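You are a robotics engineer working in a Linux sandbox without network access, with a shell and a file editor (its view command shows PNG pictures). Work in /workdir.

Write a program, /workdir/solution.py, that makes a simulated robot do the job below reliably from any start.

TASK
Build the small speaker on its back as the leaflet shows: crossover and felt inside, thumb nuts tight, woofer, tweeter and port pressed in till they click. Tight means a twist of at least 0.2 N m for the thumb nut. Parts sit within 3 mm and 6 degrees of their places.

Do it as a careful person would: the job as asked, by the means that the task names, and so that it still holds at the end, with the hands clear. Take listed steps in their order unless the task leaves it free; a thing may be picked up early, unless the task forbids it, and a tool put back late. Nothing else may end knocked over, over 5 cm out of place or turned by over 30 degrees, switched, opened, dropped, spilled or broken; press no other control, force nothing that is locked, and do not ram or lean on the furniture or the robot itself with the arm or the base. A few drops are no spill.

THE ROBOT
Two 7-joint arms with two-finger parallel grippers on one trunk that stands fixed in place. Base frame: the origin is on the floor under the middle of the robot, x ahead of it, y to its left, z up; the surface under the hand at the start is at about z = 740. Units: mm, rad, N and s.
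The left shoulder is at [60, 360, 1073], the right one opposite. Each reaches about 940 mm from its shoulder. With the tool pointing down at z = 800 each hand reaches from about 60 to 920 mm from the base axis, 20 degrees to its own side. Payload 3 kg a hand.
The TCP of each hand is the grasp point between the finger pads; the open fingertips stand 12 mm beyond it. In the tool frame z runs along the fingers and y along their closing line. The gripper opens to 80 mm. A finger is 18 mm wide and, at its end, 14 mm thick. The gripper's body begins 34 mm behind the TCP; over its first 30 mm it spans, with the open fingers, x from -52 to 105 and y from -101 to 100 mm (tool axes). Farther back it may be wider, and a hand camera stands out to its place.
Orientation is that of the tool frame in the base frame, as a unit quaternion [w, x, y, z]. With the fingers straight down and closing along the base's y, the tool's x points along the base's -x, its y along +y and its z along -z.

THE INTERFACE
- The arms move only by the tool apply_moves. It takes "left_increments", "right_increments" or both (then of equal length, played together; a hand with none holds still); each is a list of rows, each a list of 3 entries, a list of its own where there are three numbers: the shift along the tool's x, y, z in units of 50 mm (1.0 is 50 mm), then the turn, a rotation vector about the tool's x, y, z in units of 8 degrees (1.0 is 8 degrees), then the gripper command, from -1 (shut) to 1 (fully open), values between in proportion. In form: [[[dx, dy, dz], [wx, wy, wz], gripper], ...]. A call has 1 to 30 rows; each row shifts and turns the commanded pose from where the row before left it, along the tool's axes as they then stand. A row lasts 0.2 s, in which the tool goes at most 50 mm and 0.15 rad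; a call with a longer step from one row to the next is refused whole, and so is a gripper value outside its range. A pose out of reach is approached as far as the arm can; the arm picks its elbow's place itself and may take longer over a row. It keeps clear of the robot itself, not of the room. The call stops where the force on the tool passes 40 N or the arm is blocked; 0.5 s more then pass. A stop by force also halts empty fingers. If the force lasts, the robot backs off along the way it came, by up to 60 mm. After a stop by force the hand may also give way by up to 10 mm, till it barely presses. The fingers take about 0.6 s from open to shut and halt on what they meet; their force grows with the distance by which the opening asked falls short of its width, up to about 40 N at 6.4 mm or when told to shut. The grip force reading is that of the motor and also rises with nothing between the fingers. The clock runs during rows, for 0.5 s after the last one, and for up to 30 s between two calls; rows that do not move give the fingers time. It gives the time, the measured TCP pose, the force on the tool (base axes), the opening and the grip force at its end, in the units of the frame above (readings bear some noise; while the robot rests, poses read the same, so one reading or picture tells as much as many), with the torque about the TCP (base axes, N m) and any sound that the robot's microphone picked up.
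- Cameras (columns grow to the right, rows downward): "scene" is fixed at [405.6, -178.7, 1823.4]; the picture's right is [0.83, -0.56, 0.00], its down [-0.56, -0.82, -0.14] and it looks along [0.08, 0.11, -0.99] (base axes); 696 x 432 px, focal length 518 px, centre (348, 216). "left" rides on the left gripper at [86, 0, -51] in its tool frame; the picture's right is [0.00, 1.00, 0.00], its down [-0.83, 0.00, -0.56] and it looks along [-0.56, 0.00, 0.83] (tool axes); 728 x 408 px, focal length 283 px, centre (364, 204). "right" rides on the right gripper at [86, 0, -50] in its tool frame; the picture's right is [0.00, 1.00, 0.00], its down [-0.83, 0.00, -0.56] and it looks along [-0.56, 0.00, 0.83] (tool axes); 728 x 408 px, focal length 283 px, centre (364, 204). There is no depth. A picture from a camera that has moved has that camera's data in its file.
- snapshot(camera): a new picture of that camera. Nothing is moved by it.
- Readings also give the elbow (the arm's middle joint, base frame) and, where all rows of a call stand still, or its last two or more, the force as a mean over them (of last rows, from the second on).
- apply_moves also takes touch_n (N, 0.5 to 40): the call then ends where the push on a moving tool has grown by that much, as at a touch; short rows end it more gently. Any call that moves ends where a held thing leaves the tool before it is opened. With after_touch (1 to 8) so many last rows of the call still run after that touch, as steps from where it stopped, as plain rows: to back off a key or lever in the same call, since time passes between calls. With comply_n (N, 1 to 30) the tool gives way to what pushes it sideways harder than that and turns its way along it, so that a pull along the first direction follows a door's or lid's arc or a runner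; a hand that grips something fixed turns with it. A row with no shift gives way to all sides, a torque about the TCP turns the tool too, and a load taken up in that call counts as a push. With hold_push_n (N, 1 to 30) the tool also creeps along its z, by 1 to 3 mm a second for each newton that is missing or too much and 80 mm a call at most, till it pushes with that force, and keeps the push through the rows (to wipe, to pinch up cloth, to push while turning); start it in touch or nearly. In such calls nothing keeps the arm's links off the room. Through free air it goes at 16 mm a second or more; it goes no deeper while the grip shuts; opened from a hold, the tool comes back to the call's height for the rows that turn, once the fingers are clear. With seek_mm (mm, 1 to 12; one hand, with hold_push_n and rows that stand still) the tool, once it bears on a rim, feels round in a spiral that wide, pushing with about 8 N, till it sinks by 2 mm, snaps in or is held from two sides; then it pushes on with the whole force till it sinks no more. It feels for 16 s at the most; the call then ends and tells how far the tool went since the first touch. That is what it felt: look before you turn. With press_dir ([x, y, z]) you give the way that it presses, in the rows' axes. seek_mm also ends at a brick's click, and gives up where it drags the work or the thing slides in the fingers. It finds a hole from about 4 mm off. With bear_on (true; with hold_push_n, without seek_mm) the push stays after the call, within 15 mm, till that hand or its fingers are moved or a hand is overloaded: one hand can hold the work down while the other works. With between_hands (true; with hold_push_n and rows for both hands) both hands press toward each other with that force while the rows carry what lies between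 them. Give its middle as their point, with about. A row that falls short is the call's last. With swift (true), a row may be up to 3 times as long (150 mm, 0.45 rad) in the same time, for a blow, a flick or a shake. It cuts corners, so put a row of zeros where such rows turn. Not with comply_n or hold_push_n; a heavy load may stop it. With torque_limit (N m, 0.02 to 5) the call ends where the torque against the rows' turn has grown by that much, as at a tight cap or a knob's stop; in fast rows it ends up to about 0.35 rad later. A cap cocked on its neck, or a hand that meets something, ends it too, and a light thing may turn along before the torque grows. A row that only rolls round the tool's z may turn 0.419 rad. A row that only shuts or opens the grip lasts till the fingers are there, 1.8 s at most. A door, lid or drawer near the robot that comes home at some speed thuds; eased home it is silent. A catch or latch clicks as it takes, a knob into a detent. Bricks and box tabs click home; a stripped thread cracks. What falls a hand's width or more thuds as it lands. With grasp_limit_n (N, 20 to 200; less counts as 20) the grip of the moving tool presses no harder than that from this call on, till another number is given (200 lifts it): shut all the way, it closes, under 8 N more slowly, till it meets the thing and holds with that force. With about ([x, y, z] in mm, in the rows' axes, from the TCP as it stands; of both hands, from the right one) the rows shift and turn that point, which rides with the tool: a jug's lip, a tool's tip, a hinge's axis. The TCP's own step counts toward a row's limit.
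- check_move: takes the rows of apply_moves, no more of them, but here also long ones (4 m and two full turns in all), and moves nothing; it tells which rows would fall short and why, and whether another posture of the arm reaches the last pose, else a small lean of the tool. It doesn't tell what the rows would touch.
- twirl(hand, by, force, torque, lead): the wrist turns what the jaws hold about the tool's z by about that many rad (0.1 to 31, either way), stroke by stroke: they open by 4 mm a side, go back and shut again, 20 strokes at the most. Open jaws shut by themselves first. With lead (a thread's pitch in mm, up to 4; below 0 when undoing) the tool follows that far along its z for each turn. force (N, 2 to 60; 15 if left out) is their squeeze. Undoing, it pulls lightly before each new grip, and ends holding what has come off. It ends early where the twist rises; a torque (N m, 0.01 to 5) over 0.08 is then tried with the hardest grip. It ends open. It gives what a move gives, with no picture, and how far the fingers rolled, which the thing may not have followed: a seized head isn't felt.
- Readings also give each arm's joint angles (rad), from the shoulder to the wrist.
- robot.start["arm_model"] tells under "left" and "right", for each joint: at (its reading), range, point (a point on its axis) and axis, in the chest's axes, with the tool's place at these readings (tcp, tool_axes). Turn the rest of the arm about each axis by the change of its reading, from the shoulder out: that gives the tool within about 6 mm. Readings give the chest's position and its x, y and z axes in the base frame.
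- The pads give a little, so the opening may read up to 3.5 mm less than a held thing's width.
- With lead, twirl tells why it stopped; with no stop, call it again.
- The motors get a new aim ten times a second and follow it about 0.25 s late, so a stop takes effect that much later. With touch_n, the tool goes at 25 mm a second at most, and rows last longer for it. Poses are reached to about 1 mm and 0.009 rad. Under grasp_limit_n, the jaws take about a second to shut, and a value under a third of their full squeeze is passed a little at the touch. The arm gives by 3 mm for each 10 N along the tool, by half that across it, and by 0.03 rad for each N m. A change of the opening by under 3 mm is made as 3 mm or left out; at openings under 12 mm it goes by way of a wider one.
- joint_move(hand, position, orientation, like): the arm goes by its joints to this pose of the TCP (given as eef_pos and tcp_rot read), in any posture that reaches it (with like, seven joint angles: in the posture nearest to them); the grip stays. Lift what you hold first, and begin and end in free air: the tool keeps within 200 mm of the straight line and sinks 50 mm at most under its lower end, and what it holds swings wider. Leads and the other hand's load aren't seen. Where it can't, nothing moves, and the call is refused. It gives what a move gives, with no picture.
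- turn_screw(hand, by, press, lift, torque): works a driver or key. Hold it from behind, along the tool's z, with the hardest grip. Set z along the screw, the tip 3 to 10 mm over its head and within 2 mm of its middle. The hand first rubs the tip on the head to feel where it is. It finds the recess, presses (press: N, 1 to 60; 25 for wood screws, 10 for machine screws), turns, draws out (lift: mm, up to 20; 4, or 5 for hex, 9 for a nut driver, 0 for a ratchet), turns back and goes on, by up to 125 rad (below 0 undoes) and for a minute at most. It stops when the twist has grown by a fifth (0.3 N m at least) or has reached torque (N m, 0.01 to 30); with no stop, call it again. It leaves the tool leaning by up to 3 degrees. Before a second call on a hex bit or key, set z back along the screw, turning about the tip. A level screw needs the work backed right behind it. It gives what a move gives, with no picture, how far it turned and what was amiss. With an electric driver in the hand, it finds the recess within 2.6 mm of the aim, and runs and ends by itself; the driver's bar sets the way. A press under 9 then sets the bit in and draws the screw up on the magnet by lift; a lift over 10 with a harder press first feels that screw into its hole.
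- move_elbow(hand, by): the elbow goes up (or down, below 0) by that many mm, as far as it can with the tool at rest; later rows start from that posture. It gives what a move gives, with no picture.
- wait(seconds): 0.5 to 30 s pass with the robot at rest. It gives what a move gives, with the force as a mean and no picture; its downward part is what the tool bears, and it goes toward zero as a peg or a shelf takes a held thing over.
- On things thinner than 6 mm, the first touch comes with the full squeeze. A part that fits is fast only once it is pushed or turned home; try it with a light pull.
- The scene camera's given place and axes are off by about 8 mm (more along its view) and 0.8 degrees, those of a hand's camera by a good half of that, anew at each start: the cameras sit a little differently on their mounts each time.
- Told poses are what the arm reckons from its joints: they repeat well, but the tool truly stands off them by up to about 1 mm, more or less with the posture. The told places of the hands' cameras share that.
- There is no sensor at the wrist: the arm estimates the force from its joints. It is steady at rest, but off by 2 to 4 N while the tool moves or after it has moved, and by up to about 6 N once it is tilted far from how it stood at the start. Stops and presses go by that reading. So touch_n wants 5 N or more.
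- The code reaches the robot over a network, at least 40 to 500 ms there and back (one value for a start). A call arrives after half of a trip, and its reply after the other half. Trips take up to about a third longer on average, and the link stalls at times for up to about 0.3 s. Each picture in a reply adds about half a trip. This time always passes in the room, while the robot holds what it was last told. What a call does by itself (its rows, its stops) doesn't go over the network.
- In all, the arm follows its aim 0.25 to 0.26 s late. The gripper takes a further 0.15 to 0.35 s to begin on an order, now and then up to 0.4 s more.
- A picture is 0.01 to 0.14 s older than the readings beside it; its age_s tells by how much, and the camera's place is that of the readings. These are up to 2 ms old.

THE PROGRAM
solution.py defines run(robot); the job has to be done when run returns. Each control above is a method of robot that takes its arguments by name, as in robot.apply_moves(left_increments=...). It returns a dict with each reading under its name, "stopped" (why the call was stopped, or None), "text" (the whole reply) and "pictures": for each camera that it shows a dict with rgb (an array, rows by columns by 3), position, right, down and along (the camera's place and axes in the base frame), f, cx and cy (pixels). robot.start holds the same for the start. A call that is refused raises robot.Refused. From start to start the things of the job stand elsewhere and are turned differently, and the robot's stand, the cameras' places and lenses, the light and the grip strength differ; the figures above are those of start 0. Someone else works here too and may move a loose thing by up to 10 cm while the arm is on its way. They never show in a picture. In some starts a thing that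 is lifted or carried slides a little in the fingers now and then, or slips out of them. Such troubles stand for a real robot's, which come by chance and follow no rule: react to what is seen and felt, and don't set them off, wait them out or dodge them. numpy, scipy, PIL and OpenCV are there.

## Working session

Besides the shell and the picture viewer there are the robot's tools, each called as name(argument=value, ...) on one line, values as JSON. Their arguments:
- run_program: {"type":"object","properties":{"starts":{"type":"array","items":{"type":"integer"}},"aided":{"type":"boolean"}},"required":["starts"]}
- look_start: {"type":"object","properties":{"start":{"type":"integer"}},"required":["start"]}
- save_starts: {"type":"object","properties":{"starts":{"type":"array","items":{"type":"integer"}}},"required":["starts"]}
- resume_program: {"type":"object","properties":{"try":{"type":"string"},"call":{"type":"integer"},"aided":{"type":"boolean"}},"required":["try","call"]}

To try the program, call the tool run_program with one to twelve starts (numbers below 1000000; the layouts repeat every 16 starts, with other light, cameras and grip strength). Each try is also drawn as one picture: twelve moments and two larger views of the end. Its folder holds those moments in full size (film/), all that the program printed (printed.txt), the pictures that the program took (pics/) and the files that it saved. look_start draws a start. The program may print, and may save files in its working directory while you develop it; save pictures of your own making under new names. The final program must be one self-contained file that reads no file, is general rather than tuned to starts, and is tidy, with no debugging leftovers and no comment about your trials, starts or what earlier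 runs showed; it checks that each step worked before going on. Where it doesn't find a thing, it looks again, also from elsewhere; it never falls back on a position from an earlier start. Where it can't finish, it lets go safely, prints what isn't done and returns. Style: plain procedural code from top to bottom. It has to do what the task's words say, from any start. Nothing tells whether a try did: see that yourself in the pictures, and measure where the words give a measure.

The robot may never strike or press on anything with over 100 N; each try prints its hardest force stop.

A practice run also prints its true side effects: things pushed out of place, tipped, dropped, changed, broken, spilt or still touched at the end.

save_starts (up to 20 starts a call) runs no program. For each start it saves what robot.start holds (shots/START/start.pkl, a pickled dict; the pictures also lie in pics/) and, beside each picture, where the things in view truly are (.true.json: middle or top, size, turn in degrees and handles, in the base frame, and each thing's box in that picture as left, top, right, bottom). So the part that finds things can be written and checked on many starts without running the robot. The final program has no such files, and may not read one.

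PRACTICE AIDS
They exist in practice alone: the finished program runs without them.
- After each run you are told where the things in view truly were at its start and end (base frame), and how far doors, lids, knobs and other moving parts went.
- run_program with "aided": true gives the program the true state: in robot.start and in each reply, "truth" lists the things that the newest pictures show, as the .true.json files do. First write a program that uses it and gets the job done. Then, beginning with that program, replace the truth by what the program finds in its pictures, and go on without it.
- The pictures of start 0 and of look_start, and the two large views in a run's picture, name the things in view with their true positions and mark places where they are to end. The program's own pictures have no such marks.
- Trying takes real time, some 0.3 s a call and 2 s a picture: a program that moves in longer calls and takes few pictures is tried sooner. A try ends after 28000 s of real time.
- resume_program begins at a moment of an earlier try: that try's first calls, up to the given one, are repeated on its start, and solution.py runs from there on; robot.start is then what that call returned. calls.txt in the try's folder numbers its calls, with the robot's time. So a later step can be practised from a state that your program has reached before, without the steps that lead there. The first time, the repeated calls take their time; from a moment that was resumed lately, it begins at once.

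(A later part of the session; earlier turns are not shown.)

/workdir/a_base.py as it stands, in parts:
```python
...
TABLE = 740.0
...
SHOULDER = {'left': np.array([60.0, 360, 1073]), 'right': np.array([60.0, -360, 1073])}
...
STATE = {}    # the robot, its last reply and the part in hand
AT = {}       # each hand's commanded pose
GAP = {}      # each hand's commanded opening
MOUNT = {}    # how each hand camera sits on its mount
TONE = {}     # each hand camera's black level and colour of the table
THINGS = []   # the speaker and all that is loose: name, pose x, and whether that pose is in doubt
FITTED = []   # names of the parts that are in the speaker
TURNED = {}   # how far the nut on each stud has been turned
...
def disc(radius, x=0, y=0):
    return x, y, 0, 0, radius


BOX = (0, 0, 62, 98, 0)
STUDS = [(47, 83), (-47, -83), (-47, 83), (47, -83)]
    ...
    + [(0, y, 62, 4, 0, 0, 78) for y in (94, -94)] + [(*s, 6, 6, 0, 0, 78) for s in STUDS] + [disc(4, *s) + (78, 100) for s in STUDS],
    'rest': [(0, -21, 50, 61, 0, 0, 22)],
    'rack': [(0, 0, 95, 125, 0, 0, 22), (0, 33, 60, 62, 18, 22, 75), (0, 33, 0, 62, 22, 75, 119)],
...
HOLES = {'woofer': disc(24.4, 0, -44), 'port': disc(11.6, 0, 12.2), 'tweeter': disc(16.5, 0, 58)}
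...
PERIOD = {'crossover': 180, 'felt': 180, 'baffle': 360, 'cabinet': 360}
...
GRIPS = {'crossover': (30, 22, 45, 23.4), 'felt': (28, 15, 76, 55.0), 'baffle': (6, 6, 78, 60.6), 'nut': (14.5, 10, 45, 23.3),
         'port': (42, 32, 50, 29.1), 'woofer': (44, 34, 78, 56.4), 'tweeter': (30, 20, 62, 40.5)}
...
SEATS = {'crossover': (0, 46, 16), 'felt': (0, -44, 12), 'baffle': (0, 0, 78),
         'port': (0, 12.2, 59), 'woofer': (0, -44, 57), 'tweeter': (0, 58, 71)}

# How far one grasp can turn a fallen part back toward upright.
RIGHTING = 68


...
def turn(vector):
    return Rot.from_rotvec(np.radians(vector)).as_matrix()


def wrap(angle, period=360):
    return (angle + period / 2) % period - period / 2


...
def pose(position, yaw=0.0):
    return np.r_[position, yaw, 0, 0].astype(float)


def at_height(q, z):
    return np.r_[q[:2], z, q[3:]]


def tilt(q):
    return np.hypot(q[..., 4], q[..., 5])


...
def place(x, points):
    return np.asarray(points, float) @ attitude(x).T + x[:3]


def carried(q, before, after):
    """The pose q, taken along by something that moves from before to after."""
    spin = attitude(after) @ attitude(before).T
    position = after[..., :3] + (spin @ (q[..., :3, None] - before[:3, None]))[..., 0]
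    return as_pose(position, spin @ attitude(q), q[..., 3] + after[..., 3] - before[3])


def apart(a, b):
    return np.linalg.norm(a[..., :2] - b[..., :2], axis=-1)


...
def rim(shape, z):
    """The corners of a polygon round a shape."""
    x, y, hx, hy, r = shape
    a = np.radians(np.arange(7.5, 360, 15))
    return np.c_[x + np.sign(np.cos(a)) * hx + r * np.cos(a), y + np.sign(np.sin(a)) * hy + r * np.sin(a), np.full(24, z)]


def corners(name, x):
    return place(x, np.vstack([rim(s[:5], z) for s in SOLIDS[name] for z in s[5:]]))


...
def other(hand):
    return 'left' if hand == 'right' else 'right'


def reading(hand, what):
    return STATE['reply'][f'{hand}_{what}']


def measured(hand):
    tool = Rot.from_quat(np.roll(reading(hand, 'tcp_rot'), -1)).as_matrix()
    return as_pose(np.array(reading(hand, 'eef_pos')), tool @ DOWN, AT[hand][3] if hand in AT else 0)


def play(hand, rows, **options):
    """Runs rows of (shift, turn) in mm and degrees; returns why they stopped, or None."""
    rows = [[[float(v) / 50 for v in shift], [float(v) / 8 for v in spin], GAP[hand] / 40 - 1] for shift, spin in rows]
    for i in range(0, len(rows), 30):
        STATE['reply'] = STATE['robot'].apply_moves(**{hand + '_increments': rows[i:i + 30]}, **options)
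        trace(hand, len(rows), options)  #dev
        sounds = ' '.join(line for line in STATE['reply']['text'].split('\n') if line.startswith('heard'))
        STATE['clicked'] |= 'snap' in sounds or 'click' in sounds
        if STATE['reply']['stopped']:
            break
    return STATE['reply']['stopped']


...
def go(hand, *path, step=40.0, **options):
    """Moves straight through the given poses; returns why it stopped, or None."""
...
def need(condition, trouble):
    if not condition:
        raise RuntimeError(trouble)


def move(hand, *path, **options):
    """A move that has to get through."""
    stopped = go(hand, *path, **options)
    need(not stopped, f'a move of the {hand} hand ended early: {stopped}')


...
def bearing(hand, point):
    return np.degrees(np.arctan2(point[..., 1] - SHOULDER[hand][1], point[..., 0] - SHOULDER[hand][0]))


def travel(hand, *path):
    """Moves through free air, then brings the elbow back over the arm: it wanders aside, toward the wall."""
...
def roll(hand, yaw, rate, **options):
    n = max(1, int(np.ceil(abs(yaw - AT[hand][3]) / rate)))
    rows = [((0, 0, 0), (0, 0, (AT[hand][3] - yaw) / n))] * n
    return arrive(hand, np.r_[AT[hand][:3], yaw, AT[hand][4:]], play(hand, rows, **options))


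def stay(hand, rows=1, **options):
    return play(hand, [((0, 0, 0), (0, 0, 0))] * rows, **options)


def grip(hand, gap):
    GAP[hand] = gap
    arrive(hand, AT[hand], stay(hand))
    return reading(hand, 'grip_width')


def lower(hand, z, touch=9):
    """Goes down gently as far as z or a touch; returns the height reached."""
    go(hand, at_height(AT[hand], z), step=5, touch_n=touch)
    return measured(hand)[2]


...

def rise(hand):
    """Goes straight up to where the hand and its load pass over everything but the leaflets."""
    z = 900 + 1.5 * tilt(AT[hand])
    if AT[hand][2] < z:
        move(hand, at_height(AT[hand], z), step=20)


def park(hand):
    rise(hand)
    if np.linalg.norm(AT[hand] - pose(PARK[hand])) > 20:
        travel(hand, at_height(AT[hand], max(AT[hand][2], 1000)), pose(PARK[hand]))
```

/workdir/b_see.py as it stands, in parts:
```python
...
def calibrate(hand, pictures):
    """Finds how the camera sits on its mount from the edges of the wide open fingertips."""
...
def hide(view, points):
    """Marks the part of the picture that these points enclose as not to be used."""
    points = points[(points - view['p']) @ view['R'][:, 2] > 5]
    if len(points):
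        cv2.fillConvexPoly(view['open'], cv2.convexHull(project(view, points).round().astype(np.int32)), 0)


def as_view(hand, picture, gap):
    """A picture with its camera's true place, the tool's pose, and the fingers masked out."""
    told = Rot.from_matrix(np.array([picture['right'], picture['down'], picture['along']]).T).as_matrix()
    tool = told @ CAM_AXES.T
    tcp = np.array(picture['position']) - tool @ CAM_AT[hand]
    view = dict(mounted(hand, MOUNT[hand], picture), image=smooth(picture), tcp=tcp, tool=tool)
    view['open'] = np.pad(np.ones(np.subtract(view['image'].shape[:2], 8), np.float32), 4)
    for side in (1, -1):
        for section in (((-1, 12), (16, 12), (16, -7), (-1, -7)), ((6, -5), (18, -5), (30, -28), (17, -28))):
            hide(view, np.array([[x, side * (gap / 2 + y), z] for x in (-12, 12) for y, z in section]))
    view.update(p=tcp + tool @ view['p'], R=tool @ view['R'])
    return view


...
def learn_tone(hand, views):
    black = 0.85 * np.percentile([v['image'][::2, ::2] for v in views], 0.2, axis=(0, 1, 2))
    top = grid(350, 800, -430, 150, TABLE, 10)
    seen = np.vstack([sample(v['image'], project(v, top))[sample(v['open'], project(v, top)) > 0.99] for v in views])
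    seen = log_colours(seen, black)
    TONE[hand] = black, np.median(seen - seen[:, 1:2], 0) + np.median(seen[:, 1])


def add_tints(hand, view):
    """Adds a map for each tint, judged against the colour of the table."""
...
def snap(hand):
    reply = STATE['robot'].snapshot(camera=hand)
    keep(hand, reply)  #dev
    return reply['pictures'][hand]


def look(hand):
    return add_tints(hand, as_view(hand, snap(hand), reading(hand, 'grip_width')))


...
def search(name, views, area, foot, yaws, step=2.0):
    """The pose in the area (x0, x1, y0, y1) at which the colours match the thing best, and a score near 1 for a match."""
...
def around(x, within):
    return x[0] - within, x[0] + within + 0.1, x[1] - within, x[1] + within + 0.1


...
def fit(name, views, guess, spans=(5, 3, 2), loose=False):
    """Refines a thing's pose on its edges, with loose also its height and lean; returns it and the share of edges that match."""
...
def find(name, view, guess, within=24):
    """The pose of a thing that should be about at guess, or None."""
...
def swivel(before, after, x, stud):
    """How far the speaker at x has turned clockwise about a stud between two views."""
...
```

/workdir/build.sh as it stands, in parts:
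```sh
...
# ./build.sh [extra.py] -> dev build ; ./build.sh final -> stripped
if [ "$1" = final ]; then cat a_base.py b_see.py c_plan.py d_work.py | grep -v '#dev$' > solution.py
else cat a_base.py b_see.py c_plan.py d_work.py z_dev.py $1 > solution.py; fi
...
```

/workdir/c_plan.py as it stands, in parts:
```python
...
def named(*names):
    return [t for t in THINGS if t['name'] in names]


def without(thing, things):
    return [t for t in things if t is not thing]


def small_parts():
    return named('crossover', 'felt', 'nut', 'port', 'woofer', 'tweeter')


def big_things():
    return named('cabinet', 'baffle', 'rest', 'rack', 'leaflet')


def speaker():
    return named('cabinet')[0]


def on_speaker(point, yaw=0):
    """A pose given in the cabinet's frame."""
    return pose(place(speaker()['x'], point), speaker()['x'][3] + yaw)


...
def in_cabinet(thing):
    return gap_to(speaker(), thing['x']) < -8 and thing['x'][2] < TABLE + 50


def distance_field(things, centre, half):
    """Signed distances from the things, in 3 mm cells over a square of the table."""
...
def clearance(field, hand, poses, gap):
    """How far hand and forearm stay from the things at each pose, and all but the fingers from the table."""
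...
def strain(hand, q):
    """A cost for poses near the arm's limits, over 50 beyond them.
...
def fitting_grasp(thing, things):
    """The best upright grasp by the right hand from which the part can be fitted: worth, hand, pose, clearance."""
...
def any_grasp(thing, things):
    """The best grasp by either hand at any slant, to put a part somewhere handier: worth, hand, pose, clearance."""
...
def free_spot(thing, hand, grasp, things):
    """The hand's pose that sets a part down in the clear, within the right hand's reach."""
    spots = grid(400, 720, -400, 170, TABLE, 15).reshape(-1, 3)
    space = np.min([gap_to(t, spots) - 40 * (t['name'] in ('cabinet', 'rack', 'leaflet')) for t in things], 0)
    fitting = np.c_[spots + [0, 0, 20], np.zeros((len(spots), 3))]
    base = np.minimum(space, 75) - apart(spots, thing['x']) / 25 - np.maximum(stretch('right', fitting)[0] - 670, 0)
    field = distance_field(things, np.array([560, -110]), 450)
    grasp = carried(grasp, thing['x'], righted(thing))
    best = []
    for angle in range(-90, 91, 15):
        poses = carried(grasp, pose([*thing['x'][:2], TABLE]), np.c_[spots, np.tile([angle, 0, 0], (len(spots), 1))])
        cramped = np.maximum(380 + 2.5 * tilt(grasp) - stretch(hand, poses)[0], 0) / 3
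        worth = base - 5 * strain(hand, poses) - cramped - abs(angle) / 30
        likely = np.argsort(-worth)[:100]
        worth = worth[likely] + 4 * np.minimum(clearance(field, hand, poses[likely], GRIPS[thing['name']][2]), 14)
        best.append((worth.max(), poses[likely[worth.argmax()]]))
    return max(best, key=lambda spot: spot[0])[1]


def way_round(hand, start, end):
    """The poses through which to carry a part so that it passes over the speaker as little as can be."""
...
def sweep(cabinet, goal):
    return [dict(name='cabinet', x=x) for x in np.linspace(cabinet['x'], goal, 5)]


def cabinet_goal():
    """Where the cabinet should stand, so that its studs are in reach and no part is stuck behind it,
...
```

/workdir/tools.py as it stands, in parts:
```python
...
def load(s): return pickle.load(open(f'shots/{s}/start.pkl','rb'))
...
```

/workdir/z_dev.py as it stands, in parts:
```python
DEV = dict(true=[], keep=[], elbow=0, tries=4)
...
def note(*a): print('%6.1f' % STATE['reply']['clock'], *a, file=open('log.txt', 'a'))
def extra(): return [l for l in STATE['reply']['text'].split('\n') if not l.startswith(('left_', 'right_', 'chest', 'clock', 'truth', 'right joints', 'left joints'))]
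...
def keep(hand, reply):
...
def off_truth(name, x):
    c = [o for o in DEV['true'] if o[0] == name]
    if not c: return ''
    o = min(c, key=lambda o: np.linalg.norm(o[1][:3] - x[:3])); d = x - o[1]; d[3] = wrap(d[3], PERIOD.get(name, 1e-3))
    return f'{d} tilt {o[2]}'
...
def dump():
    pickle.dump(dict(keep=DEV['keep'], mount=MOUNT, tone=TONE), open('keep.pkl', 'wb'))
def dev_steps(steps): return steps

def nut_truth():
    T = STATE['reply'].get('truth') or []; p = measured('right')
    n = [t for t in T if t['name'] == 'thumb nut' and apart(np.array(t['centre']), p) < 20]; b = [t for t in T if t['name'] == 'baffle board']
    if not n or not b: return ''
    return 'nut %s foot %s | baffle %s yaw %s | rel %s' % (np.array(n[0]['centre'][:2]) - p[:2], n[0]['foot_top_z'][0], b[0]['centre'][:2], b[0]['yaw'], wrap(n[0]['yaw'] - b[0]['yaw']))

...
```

View /workdir/tmp/a.png

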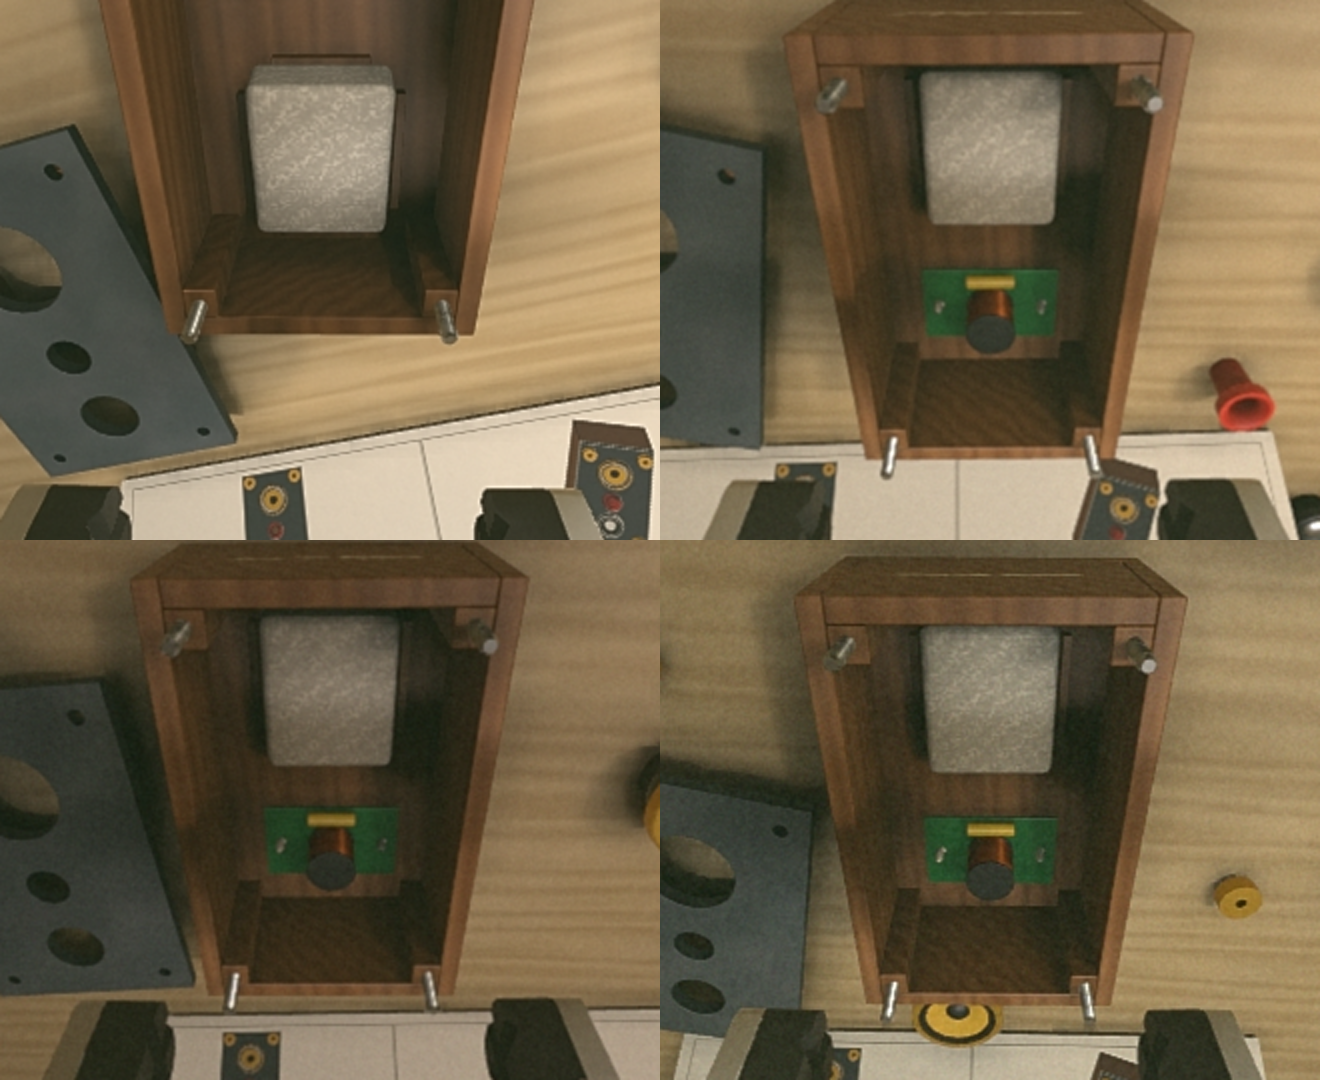

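```bash
cd /workdir && python - <<'EOF'
import re
s=open('a_base.py').read()
s=s.replace("""    'rest': [(0, -21""","""    'speaker': [BOX + (0, 87), (0, 104, 25, 6, 0, 20, 55)] + [disc(12.3, *s) + (87, 101) for s in STUDS],
    'rest': [(0, -21""")
s=s.replace("""        STATE['clicked'] |= 'snap' in sounds or 'click' in sounds
        if STATE['reply']['stopped']:
            break
    return STATE['reply']['stopped']
""","""        STATE['clicked'] |= 'snap' in sounds or 'click' in sounds
        if STATE['reply']['stopped']:
            break
    return STATE['reply']['stopped']
""")
a=s.index("def lower(hand"); b=s.index("def rise(hand")
s=s[:a]+'''def lower(hand, z, slack=3, touch=9):
    """Goes down gently to z or to a touch; returns whether it came within slack of z.
    The force reading drifts, so a touch higher up counts only when it comes twice at one height."""
    last = np.inf
    while True:
        stopped = go(hand, at_height(AT[hand], z), step=5, touch_n=touch) or ''
        reached = measured(hand)[2]
        if reached < z + slack or reached > last - 3 or 'as was asked' not in stopped:
            return reached < z + slack
        last = reached
        move(hand, at_height(AT[hand], reached + 4))


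def descend(hand, z, slack=3):
    need(lower(hand, z, slack), f"the {hand} hand did not get down: {STATE['reply']['stopped']}")


'''+s[b:]
open('a_base.py','w').write(s)

s=open('c_plan.py').read()
s=s.replace("return named('cabinet', 'baffle', 'rest', 'rack', 'leaflet')","return named('cabinet', 'speaker', 'baffle', 'rest', 'rack', 'leaflet')")
s=s.replace('''def speaker():
    return named('cabinet')[0]
''','''def speaker():
    """The cabinet, which goes by the name of speaker once it is closed."""
    return named('cabinet', 'speaker')[0]
''')
s=s.replace("40 * (t['name'] in ('cabinet', 'rack', 'leaflet'))","40 * (t['name'] in ('cabinet', 'speaker', 'rack', 'leaflet'))")
open('c_plan.py','w').write(s)

s=open('b_see.py').read()
s=s.replace('''def as_view(hand, picture, gap):''','''def masked(views, things):
    """Copies of the views with these things marked as not to be used."""
    views = [dict(view, open=view['open'].copy()) for view in views]
    for view in views:
        for thing in things:
            hide(view, corners(thing['name'], thing['x']))
    return views


def as_view(hand, picture, gap):''')
open('b_see.py','w').write(s)
EOF
cat > d_work.py <<'EOF'
# ---------------------------------------------------------------- looking over the table

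def search_table(name, views, foot):
    step = {'cabinet': 4, 'baffle': 4, 'crossover': 3, 'felt': 3}.get(name, 2)
    return search(name, views, (280, 1000, -620, 300), foot, np.arange(0, PERIOD.get(name, 1), 6), step)


def take_stock(views):
    """Finds all things anew, the large ones first; returns the names of the parts that it didn't find."""
    found, missing = [], []
    for name, area in (('leaflet', (700, 1080, -380, 130)), ('leaflet', (700, 1080, 280, 680)), ('rack', (480, 920, 80, 480))):
        x, score = search(name, masked(views, found), area, TABLE, np.arange(-102, -77, 3), 4)
        if score > 0.4:
            found.append(dict(name=name, x=search(name, masked(views, found), around(x, 6), TABLE, x[3] + np.arange(-2, 3), 1.5)[0]))
    closed = 'baffle' in FITTED
    x, score = search_table('baffle' if closed else 'cabinet', masked(views, found), TABLE + 78 * closed)
    note('stock cabinet', x, score)  #dev
    if THINGS and (score < 0.4 or apart(x, speaker()['x']) < 8 and abs(wrap(x[3] - speaker()['x'][3], 180)) < 5):
        x = speaker()['x']
    elif score < 0.4:
        return ['cabinet']
    found.append(dict(name='speaker' if closed else 'cabinet', x=at_height(x, TABLE)))
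    for name, count in {'baffle': 1, 'woofer': 1, 'crossover': 1, 'felt': 1, 'port': 1, 'tweeter': 1, 'nut': 4}.items():
        for _ in range(count - FITTED.count(name)):
            x, score = search_table(name, masked(views, found), TABLE + 22 * (name == 'baffle'))
            note('stock', name, x, '%.2f' % score, off_truth(name, x))  #dev
            if score > 0.42:
                known = not THINGS or any(apart(t['x'], x) < 10 and not t['doubt'] for t in named(name))
                found.append(dict(name=name, x=x, doubt=not known))
            else:
                missing.append(name)
    THINGS[:] = found + named('rest')
    return missing


def seek_fallen(name, views):
    """Looks for a part in the cabinet and on top of things as well."""
    fitted = [dict(name='nut', x=on_speaker((*stud, 87))) for stud in TURNED]
    fitted += [dict(name=driver, x=on_speaker(SEATS[driver])) for driver in HOLES if driver in FITTED]
    views = masked(views, small_parts() + named('leaflet', 'rack') + fitted + named('baffle', 'speaker') * (name == 'tweeter'))
    x, score = max((search_table(name, views, TABLE + foot) for foot in (0, 12, 31, 60, 87)), key=lambda result: result[1])
    note('fallen', name, x, '%.2f' % score, off_truth(name, x))  #dev
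    if score > 0.2:
        THINGS.append(dict(name=name, x=x, doubt=True))


def survey():
    """Looks over the whole table, and from further places while something is missing."""
    tours = [{'left': [(400, 130, 0, 0), (720, 130, 0, 0)],
              'right': [(470, -330, 0, -20), (450, -60, 0, -20), (720, -60, 0, 0), (720, -320, 0, 0)]},
             {'left': [(330, 150, 0, 0), (620, 90, -90, 0)],
              'right': [(420, -200, 0, -28), (560, -240, 90, 0), (760, -200, 80, 0), (700, -330, -90, 0)]}]
    views = []
    for tour in tours:
        for hand, stops in tour.items():
            park(other(hand))
            rise(hand)
            GAP[hand] = 80
            move(hand, at_height(AT[hand], 1040))
            pictures = []
            for x, y, yaw, lean in stops:
                travel(hand, np.array([x, y, 1040, yaw, lean, 0.0]))
                pictures.append(snap(hand))
            if hand not in MOUNT:
                calibrate(hand, pictures)
                learn_tone(hand, [as_view(hand, p, 80) for p in pictures])
            views += [add_tints(hand, as_view(hand, p, 80)) for p in pictures]
        missing = take_stock(views)
        if not missing:
            break
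    need('cabinet' not in missing, 'the cabinet was not found')
    for name in missing:
        seek_fallen(name, views)


def locate_speaker(view):
    closed = 'baffle' in FITTED
    x = find('baffle' if closed else 'cabinet', view, at_height(speaker()['x'], TABLE + 78 * closed))
    need(x is not None, 'the cabinet is not where it was')
    speaker()['x'] = at_height(x, TABLE)


def view_speaker():
    """Measures where the speaker stands, from high enough to see all of it; returns that view."""
    x = speaker()['x']
    q = handiest('right', [pose(x[:3] + [0, 0, 220], x[3] + half) for half in range(-630, 631, 180)])
    GAP['right'] = 80
    hover('right', carried(pose([-25, 0, 0]), pose([0, 0, 0]), q))
    view = look('right')
    locate_speaker(view)
    return view


def examine(thing):
    """Measures a part that may lie anyhow, from three sides."""
    name, x = thing['name'], thing['x']

    def stops(hand):
        return np.array([pose(at_height(x, 905)[:3] - turn([0, 0, yaw]) @ [40, 0, 0], yaw) for yaw in bearing(hand, x) + [-50, 0, 50]])

    hand = min(('right', 'left'), key=lambda side: strain(side, stops(side)).max() + 10 * (side == 'left'))
    GAP[hand] = 80
    views = []
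    for q in stops(hand):
        hover(hand, q)
        views.append(look(hand))
    x = (flat_pose if name in PERIOD else round_pose)(name, views, thing, [t for t in small_parts() if t is not thing])
    note('EXAMINE', name, x, off_truth(name, x))  #dev
    thing['x'] = x


# ---------------------------------------------------------------- picking up and putting down

def handiest(hand, poses):
    """Of some poses, the one that strains the arm least."""
    poses = np.array(poses)
    return poses[strain(hand, poses).argmin()]


def holding():
    held = STATE['held']
    return bool(held) and reading(held['hand'], 'grip_width') > 8 and reading(held['hand'], 'finger_force') > 5


def hover(hand, q):
    """Brings the hand over a pose, high enough to pass everything on the way."""
    park(other(hand))
    rise(hand)
    way = way_round(hand, AT[hand], q) if holding() and STATE['held']['thing']['name'] != 'baffle' else [q]
    poses = np.vstack([np.linspace(a, b, 15) for a, b in zip([AT[hand], *way], way)])
    field = distance_field(big_things(), np.array([650, -100]), 480)
    for z in np.arange(900 + 1.5 * tilt(poses).max(), 1100, 20):
        poses[:, 2] = z
        if clearance(field, hand, poses, 80).min() > 15:
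            break
    travel(hand, at_height(AT[hand], max(z, AT[hand][2])), *[at_height(stop, max(z, q[2])) for stop in way])
    note('hover', hand, q, len(way), 'err', measured(hand) - AT[hand], 'elbow', reading(hand, 'elbow'))  #dev


def pick(thing, hand, q):
    """Corrects the grasp q by a close look, unless the part has just been examined, and shuts the fingers on it."""
    name, examined = thing['name'], thing['doubt']
    GAP[hand] = GRIPS[name][2]
    hover(hand, q)
    thing['doubt'] = True
    if not examined:
        descend(hand, q[2] + (75 if name == 'baffle' else 30))
        x = find(name, look(hand), thing['x'])
        need(x is not None and apart(x, thing['x']) < 12, f'the {name} is not where it was')
        q, thing['x'] = carried(q, thing['x'], x), x
        move(hand, at_height(q, AT[hand][2]))
    descend(hand, q[2] - 5 * in_cabinet(thing), slack=3 + tilt(q) / 8 + 5 * examined)
    STATE['held'] = dict(thing=thing, hand=hand, grasp=at_height(q, measured(hand)[2]))
    width = grip(hand, 0)
    note('picked', name, hand, q, 'err', measured(hand) - q, 'width', width, reading(hand, 'force'))  #dev
    need(width > GRIPS[name][3] - 4, f'the fingers missed the {name}')


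def let_go(hand, gap):
    STATE['held'] = None
    grip(hand, gap)
    rise(hand)


def put_down(keep_free=()):
    """Sets the part in hand on a free spot of the table, or the baffle back on its rest."""
    thing, hand, grasp = (STATE['held'][key] for key in ('thing', 'hand', 'grasp'))
    rise(hand)
    if thing['name'] == 'baffle':
        q = baffle_grasp(at_height(named('rest')[0]['x'], TABLE + 22), grasp[3] - thing['x'][3])
    else:
        q = free_spot(thing, hand, grasp, without(thing, THINGS) + list(keep_free))
    hover(hand, q)
    lower(hand, q[2] + 8)
    lower(hand, q[2] - 3 * (tilt(thing['x']) > 0), slack=12, touch=6)
    note('put down', thing['name'], q, 'z', AT[hand][2], reading(hand, 'force'))  #dev
    need(holding(), f"the {thing['name']} slipped out")
    thing['x'] = at_height(pose(carried(thing['x'], grasp, q)[:3], thing['x'][3] + q[3] - grasp[3]), TABLE + 22 * (thing['name'] == 'baffle'))
    let_go(hand, GRIPS[thing['name']][2])


def shift(thing, grasp, keep_free):
    doubt = thing['doubt']
    pick(thing, *grasp[1:3])
    put_down(keep_free)
    thing['doubt'] = doubt


def relocate(thing, keep_free=()):
    """Moves a part to where the right hand can take it upright, after any small part that hinders that."""
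    grasp = any_grasp(thing, THINGS)
    if grasp[3] < 6:
        freer = any_grasp(thing, big_things())
        for part in without(thing, small_parts()):
            room = clearance(distance_field([part], thing['x'], 240), freer[1], freer[2][None], GRIPS[thing['name']][2])[0]
            if freer[3] > grasp[3] + 2 and room < 6:
                shift(part, any_grasp(part, THINGS), keep_free)
        grasp = any_grasp(thing, THINGS)
    note('relocate', thing['name'], thing['x'], grasp)  #dev
    need(grasp[0] > -45, f"no hand can get at the {thing['name']}")
    shift(thing, grasp, keep_free)


def place_cabinet():
    """Pulls the cabinet nearer by its end wall, where it is out of reach or shuts a part in."""
    goal, in_way = cabinet_goal()
    note('cabinet goal', goal - speaker()['x'], [t['name'] for t in in_way])  #dev
    if apart(goal, speaker()['x']) < 1:
        return
    for thing in in_way:
        relocate(thing, sweep(speaker(), goal))
    view_speaker()
    x = speaker()['x']
    wall = min(place(x, [(0, 94, 74), (0, -94, 74)]), key=lambda point: point[0])
    q = handiest('right', [pose(wall, x[3] + half) for half in range(-540, 541, 180)])
    GAP['right'] = 40
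    hover('right', q)
    descend('right', q[2])
    need(4 < grip('right', 0) < 14, "the fingers missed the cabinet's wall")
    move('right', q + pose([*(goal - x)[:2], 0]), step=8)
    speaker()['x'] = pose(goal[:3], x[3])
    let_go('right', 40)
    view_speaker()


def baffle_grasp(x, yaw):
    """The fingers go into the woofer's and the tweeter's hole."""
    q = carried(pose((0, 11.4, GRIPS['baffle'][0]), yaw), pose([0, 0, 0]), x)
    return np.r_[q[:2], max(q[2], TABLE + 13.5), wrap(q[3]), q[4:]]


def look_in_hand():
    """Measures the part in the right hand; returns the view with that part masked out."""
    held = STATE['held']
    thing, view = held['thing'], look('right')
    hand = np.r_[view['tcp'], AT['right'][3:]]
    guess = carried(thing['x'], held['grasp'], hand)
    x, match = fit(thing['name'], [view], guess)
    note('in hand', thing['name'], x, 'moved', x - guess, 'match %.2f' % match, 'err', off_truth(thing['name'], x))  #dev
    need(holding() and match > 0.25, f"the {thing['name']} sits badly in the fingers")
    need('seen' not in held or apart(x, guess) < 3 and abs(x[3] - guess[3]) < 3, f"the {thing['name']} slid in the fingers")
    held.update(grasp=carried(hand, x, thing['x']), seen=True)
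    return masked([view], [dict(thing, x=x)])[0]


def fetch(name):
    """Takes a part with the right hand, in the grasp from which it is fitted."""
    need(named(name), f'the {name} was not found')
    thing = max(named(name), key=lambda t: fitting_grasp(t, THINGS)[0])
    if name == 'baffle':
        if not named('rest'):
            THINGS.append(dict(name='rest', x=pose([*thing['x'][:2], TABLE], thing['x'][3])))
        options = np.array([[baffle_grasp(x, half) for x in (thing['x'], on_speaker(SEATS[name]))] for half in (0, 180)])
        q = min(options, key=lambda both: strain('right', both).sum())[0]
    else:
        if fitting_grasp(thing, THINGS)[0] < 4:
            relocate(thing)
        q = fitting_grasp(thing, THINGS)[2]
    pick(thing, 'right', q)
    look_in_hand()


# ---------------------------------------------------------------- fitting the parts

def stroke_ends(point):
    """The yaws between which the right hand can roll over a point, whole eighths of a turn apart like the nut's flats."""
    high = min(100, 240 + point[1] / 2)
    return high, high - 45 * min(4, (high - bearing('right', point) + 105) // 45)


def over_seat(seat):
    """The right hand's pose that puts the part in hand on a seat."""
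    thing, grasp = STATE['held']['thing'], STATE['held']['grasp']
    x, twist = on_speaker(seat), grasp[3] - thing['x'][3]
    if thing['name'] == 'nut':
        yaws = [stroke_ends(x)[0] - twist]
    elif thing['name'] in PERIOD:
        yaws = x[3] + np.arange(-1440, 1441, PERIOD[thing['name']])
    else:
        yaws = x[3] - twist + np.arange(-630, 631, 180)
    return handiest('right', [carried(grasp, thing['x'], pose(x[:3], yaw)) for yaw in yaws])


def bring(name, seat):
    """Fetches a part and holds it just over the speaker, above its seat; returns the hand's height for the seat."""
    fetch(name)
    q = over_seat(seat)
    need(strain('right', q) < 60, 'the speaker is out of reach')
    hover('right', q)
    descend('right', q[2] + 112 - seat[2])
    locate_speaker(look_in_hand())
    q = over_seat(seat)
    move('right', at_height(q, AT['right'][2]))
    return q[2]


def set_in(z, slack):
    """Lowers the part in hand to height z, feeling for the way in if it lands on a rim."""
    down = lower('right', z - 4, slack + 4, touch=6)
    note('set in', z, measured('right')[2] - z, reading('right', 'force'))  #dev
    if not down and holding():
        stay('right', 3, hold_push_n=8, seek_mm=4)
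        AT['right'] = measured('right')
        note('  seek', AT['right'], AT['right'][2] - z, STATE['reply']['stopped'])  #dev
    need(holding() and measured('right')[2] < z + slack, 'the part did not go into its place')


def count_as_fitted(thing):
    FITTED.append(thing['name'])
    THINGS[:] = without(thing, THINGS)
    if thing['name'] == 'baffle':
        speaker()['name'] = 'speaker'


def is_at(name, x, seat):
    d = x - seat
    return np.hypot(*d[:2]) < 2.7 and abs(d[2]) < 3 and tilt(x) < 5 and (name not in PERIOD or abs(wrap(d[3], PERIOD[name])) < 4)


def leave_inside(name, gap):
    """Lets go of the crossover or the felt and looks whether it sits in its place."""
    thing = STATE['held']['thing']
    let_go('right', gap)
    view = view_speaker()
    x = find(name, view, on_speaker(SEATS[name]))
    note('CONFIRM', name, None if x is None else x - on_speaker(SEATS[name]), off_truth(name, on_speaker(SEATS[name])))  #dev
    need(x is not None and is_at(name, x, on_speaker(SEATS[name])), f'the {name} is not in its place')
    count_as_fitted(thing)


def fit_crossover():
    if 'crossover' not in FITTED:
        set_in(bring('crossover', SEATS['crossover']), slack=3.5)
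        leave_inside('crossover', 40)


def fit_felt():
    """The fingers can only open while their thick part is over the rim, so the felt sinks the last bit by itself."""
    if 'felt' not in FITTED:
        bring('felt', SEATS['felt'])
        descend('right', TABLE + 62)
        leave_inside('felt', 59)


def fit_baffle():
    """The baffle only sinks to the cabinet's rim when all four studs have come through it."""
    if 'baffle' not in FITTED:
        set_in(bring('baffle', SEATS['baffle']), slack=2.5)
        count_as_fitted(STATE['held']['thing'])
        let_go('right', 78)
        view_speaker()


def tighten(stud, low):
    """Turns on in small steps, at most to the yaw low. The nut is tight when the fingers ride over its corners
    or the whole speaker turns along: either takes about twice the twist that is asked for."""
    grip('right', 0)
    view, widths, swivels = look('right'), [], []
    while AT['right'][3] > low + 4:
        need(not roll('right', AT['right'][3] - 5, 5), 'the hand could not roll')
        TURNED[stud] += 5
        before, view = view, look('right')
        widths.append(reading('right', 'grip_width'))
        swivels.append(swivel(before, view, speaker()['x'], stud))
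        note('  tighten', TURNED[stud], 'T %.2f swivel %.1f' % (reading('right', 'wrist_torque')[2], swivels[-1]), 'w', widths[-1], nut_truth())  #dev
        if np.ptp(widths) >= 0.7 or swivels[-1] >= 2.5 or sum(swivels[-2:]) >= 3.5:
            pivot = on_speaker((*stud, 0))
            speaker()['x'] = carried(speaker()['x'], pivot, pivot - [0, 0, 0, sum(swivels[-2:]), 0, 0])
            return True
    return False


def screw_down(stud):
    """Runs a nut down its six turns of thread stroke by stroke, and tightens it."""
    high, low = stroke_ends(on_speaker((*stud, 0)))
    GAP['right'] = 36
    hover('right', pose(on_speaker((*stud, 150))[:3], high))
    view = look('right')
    locate_speaker(view)
    nut = find('nut', view, on_speaker((*stud, 93 - min(TURNED[stud] / 360, 6))), 6)
    if nut is None and not TURNED[stud]:
        del TURNED[stud]
        FITTED.remove('nut')
    need(nut is not None, 'the nut is not on its stud')
    centre = pose([*nut[:2], TABLE + 88 + GRIPS['nut'][0]], high)
    move('right', at_height(centre, AT['right'][2]))
    descend('right', centre[2])
    note('screw', centre, high, low, nut_truth())  #dev
    limit = max(TURNED[stud], THREAD) + 540
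    while True:
        need(grip('right', 19) > GRIPS['nut'][3] - 3, 'the fingers missed the nut')
        if TURNED[stud] < THREAD - 1:
            stopped = roll('right', max(low, high - THREAD + TURNED[stud]), 24)
            TURNED[stud] += high - AT['right'][3]
            need(not stopped, f'the hand could not roll: {stopped}')
        note('stroke', int(TURNED[stud]), reading('right', 'wrist_torque'), reading('right', 'force'), reading('right', 'grip_width'), nut_truth())  #dev
        if TURNED[stud] >= THREAD - 1 and AT['right'][3] > low + 20 and tighten(stud, low):
            return let_go('right', 36)
        grip('right', 36)
        need(not roll('right', high, 24), 'the hand could not roll back')
        need(TURNED[stud] < limit, 'the nut does not seat')


def fit_nut(stud):
    if stud not in TURNED:
        set_in(bring('nut', (*stud, 93)), slack=3)
        count_as_fitted(STATE['held']['thing'])
        TURNED[stud] = 0
        let_go('right', 36)
    screw_down(stud)


def fit_driver(name):
    """Sets the port, woofer or tweeter in its hole and pushes harder and harder until it clicks."""
    z = bring(name, SEATS[name])
    STATE['clicked'] = False
    set_in(z, slack=4)
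    for push in (20, 26, 32):
        if not STATE['clicked']:
            stay('right', 8, hold_push_n=push)
            AT['right'] = measured('right')
            note('press', push, AT['right'], reading('right', 'force'), extra())  #dev
    need(STATE['clicked'], f'the {name} did not click')
    count_as_fitted(STATE['held']['thing'])
    let_go('right', GRIPS[name][2])


# ---------------------------------------------------------------- after a trouble

def free_hands():
    """Sets down whatever is held, opens the fingers and takes both hands up."""
    if STATE['held']:
        stay(STATE['held']['hand'], 3)
    if holding():
        put_down()
    STATE['held'] = None
    for hand in SHOULDER:
        if AT[hand][2] < 880 and GAP[hand] < reading(hand, 'grip_width') > 4:
            grip(hand, min(80, reading(hand, 'grip_width') + 12))
        rise(hand)


def drag_felt(x):
    """Drags the felt, which can't be gripped inside the cabinet, toward its pocket under the fingertips."""
    seat = on_speaker(SEATS['felt'])
    twist = np.clip(wrap(seat[3] - x[3], 180), -30, 30)
    q = handiest('right', [pose(place(x, (0, 0, 26)) + [0, 0, 12], seat[3] + half - twist / 2) for half in range(-630, 631, 180)])
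    GAP['right'] = 14
    hover('right', q)
    descend('right', q[2] + 8)
    lower('right', q[2] - 5, slack=10, touch=5)
    go('right', AT['right'] + pose([*(seat - x)[:2], 0], twist), step=2, hold_push_n=5)
    AT['right'] = measured('right')
    rise('right')
    view_speaker()


def put_right(thing):
    """Deals with a part that may have fallen: it stays if it is in its place, else it is stood upright on the table."""
    name = thing['name']
    for _ in range(7):
        examine(thing)
        x = thing['x']
        for stud in STUDS if name == 'nut' else []:
            if stud not in TURNED and apart(x, on_speaker((*stud, 0))) < 4 and x[2] > TABLE + 80:
                TURNED[stud] = 0
                return count_as_fitted(thing)
        if name in PERIOD and is_at(name, x, on_speaker(SEATS[name])):
            return count_as_fitted(thing)
        if name == 'baffle' or tilt(x) == 0 and x[2] == TABLE:
            thing['doubt'] = False
            return
        if name == 'felt' and in_cabinet(thing) and x[2] < TABLE + 36:
            drag_felt(x)
        else:
            relocate(thing)
    need(False, f'the {name} could not be stood upright')


def take_bearings():
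    """Finds out how things stand, and gets them ready for the next step."""
    free_hands()
    survey()
    if not any(t['doubt'] for t in named('baffle')):
        view_speaker()
    for thing in named('baffle') + small_parts():
        if thing['doubt']:
            put_right(thing)
    if 'baffle' not in FITTED:
        place_cabinet()


# ---------------------------------------------------------------- the job

def attempt(title, step, *details):
    """Does a step; after any trouble it takes its bearings and tries again."""
    for again in range(8):
        if again > DEV['tries'] - 1: break  #dev
        try:
            if again or not THINGS:
                take_bearings()
            note('STEP', title)  #dev
            step(*details)
            return True
        except (RuntimeError, STATE['robot'].Refused) as trouble:
            print(f'{title}: {trouble}')
            note('TROUBLE', title, trouble)  #dev
    return False


def run(robot):
    for memory in STATE, AT, GAP, MOUNT, TONE, THINGS, FITTED, TURNED:
        memory.clear()
    STATE.update(robot=robot, reply=robot.start, held=None, clicked=False)
    for hand in SHOULDER:
        AT[hand], GAP[hand] = measured(hand), 80
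    steps = [('crossover', fit_crossover), ('felt', fit_felt), ('baffle', fit_baffle)]
    steps += [(f'thumb nut {i + 1}', fit_nut, stud) for i, stud in enumerate(STUDS)]
    steps += [(name, fit_driver, name) for name in ('port', 'woofer', 'tweeter')]
    steps = dev_steps(steps)  #dev
    while steps and attempt(*steps[0]):
        steps.pop(0)
    try:
        free_hands()
        for hand in SHOULDER:
            park(hand)
    except (RuntimeError, robot.Refused) as trouble:
        print(f'Clearing the hands: {trouble}')
    print('Not done: ' + ', '.join(step[0] for step in steps) if steps else 'The speaker is built.')
    dump()  #dev
EOF
python - <<'EOF'
s=open('/workdir/a_base.py').read()
s=s.replace('''# How far one grasp can turn a fallen part back toward upright.
RIGHTING = 68
''','''RIGHTING = 68   # how far one grasp can turn a fallen part back toward upright
THREAD = 2115   # how far a nut surely turns before it seats
''')
open('/workdir/a_base.py','w').write(s)
EOF
grep -h "truth" runs/026_start35/trace.txt | head -1 | cut -c1-300; python - <<'EOF'
import pickle
K=pickle.load(open('/workdir/runs/026_start35/keep.pkl','rb'))['keep']
k=[k for k in K if 'felt' in k['fitted']][0]
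for t in k['truth']: print(t)
EOF
```

```text
{'name': 'speaker cabinet', 'centre': [681.0, -143.0, 789.0], 'size': [124.0, 208.0, 99.0], 'yaw': 74.0, 'tilt': 0, 'foot_top_z': [740.0, 839.0]}
{'name': 'crossover board', 'centre': [642.0, -132.0, 770.0], 'size': [70.0, 44.0, 28.0], 'yaw': -106.0, 'tilt': 0, 'foot_top_z': [756.0, 784.0]}
{'name': 'felt block', 'centre': [725.0, -156.0, 769.0], 'size': [56.0, 66.0, 26.0], 'yaw': -107.0, 'tilt': 7, 'foot_top_z': [752.0, 786.0]}
{'name': 'baffle board', 'centre': [782.0, -316.0, 766.0], 'size': [124.0, 196.0, 9.0], 'yaw': -91.0, 'tilt': 0, 'foot_top_z': [762.0, 771.0]}
{'name': 'woofer', 'centre': [682.0, 96.0, 759.0], 'size': [58.0, 58.0, 38.0], 'yaw': 9.0, 'tilt': 0, 'foot_top_z': [740.0, 778.0]}
{'name': 'tweeter', 'centre': [773.0, 104.0, 752.0], 'size': [42.0, 42.0, 24.0], 'yaw': -50.0, 'tilt': 0, 'foot_top_z': [740.0, 764.0]}
{'name': 'port tube', 'centre': [461.0, -145.0, 758.0], 'size': [31.0, 31.0, 36.0], 'yaw': 68.0, 'tilt': 0, 'foot_top_z': [740.0, 776.0]}
{'name': 'thumb nut', 'centre': [519.0, 72.0, 747.0], 'size': [25.0, 25.0, 14.0], 'yaw': 9.0, 'tilt': 0, 'foot_top_z': [740.0, 754.0]}
{'name': 'thumb nut', 'centre': [736.0, 8.0, 747.0], 'size': [25.0, 25.0, 14.0], 'yaw': -153.0, 'tilt': 0, 'foot_top_z': [740.0, 754.0]}
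{'name': 'thumb nut', 'centre': [643.0, -315.0, 747.0], 'size': [25.0, 25.0, 14.0], 'yaw': 44.0, 'tilt': 0, 'foot_top_z': [740.0, 754.0]}
{'name': 'thumb nut', 'centre': [578.0, -378.0, 747.0], 'size': [25.0, 25.0, 14.0], 'yaw': -93.0, 'tilt': 0, 'foot_top_z': [740.0, 754.0]}
{'name': 'baffle rest', 'centre': [761.0, -316.0, 751.0], 'size': [100.0, 121.0, 22.0], 'yaw': -91.0, 'tilt': 0, 'foot_top_z': [740.0, 762.0]}
{'name': 'leaflet', 'centre': [1024.0, -155.0, 873.0], 'size': [420.0, 193.0, 265.0], 'yaw': -91.0, 'tilt': 0, 'foot_top_z': [740.0, 1005.0]}
{'name': 'control knob', 'centre': [672.0, 325.0, 754.0], 'size': [27.0, 26.0, 20.0], 'yaw': -90.0, 'tilt': 0, 'foot_top_z': [744.0, 764.0]}
{'name': 'control knob', 'centre': [672.0, 278.0, 754.0], 'size': [27.0, 26.0, 20.0], 'yaw': -90.0, 'tilt': 0, 'foot_top_z': [744.0, 764.0]}
{'name': 'lamp lens', 'centre': [672.0, 184.0, 754.0], 'size': [22.0, 22.0, 20.0], 'yaw': -90.0, 'tilt': 0, 'foot_top_z': [744.0, 764.0]}
```

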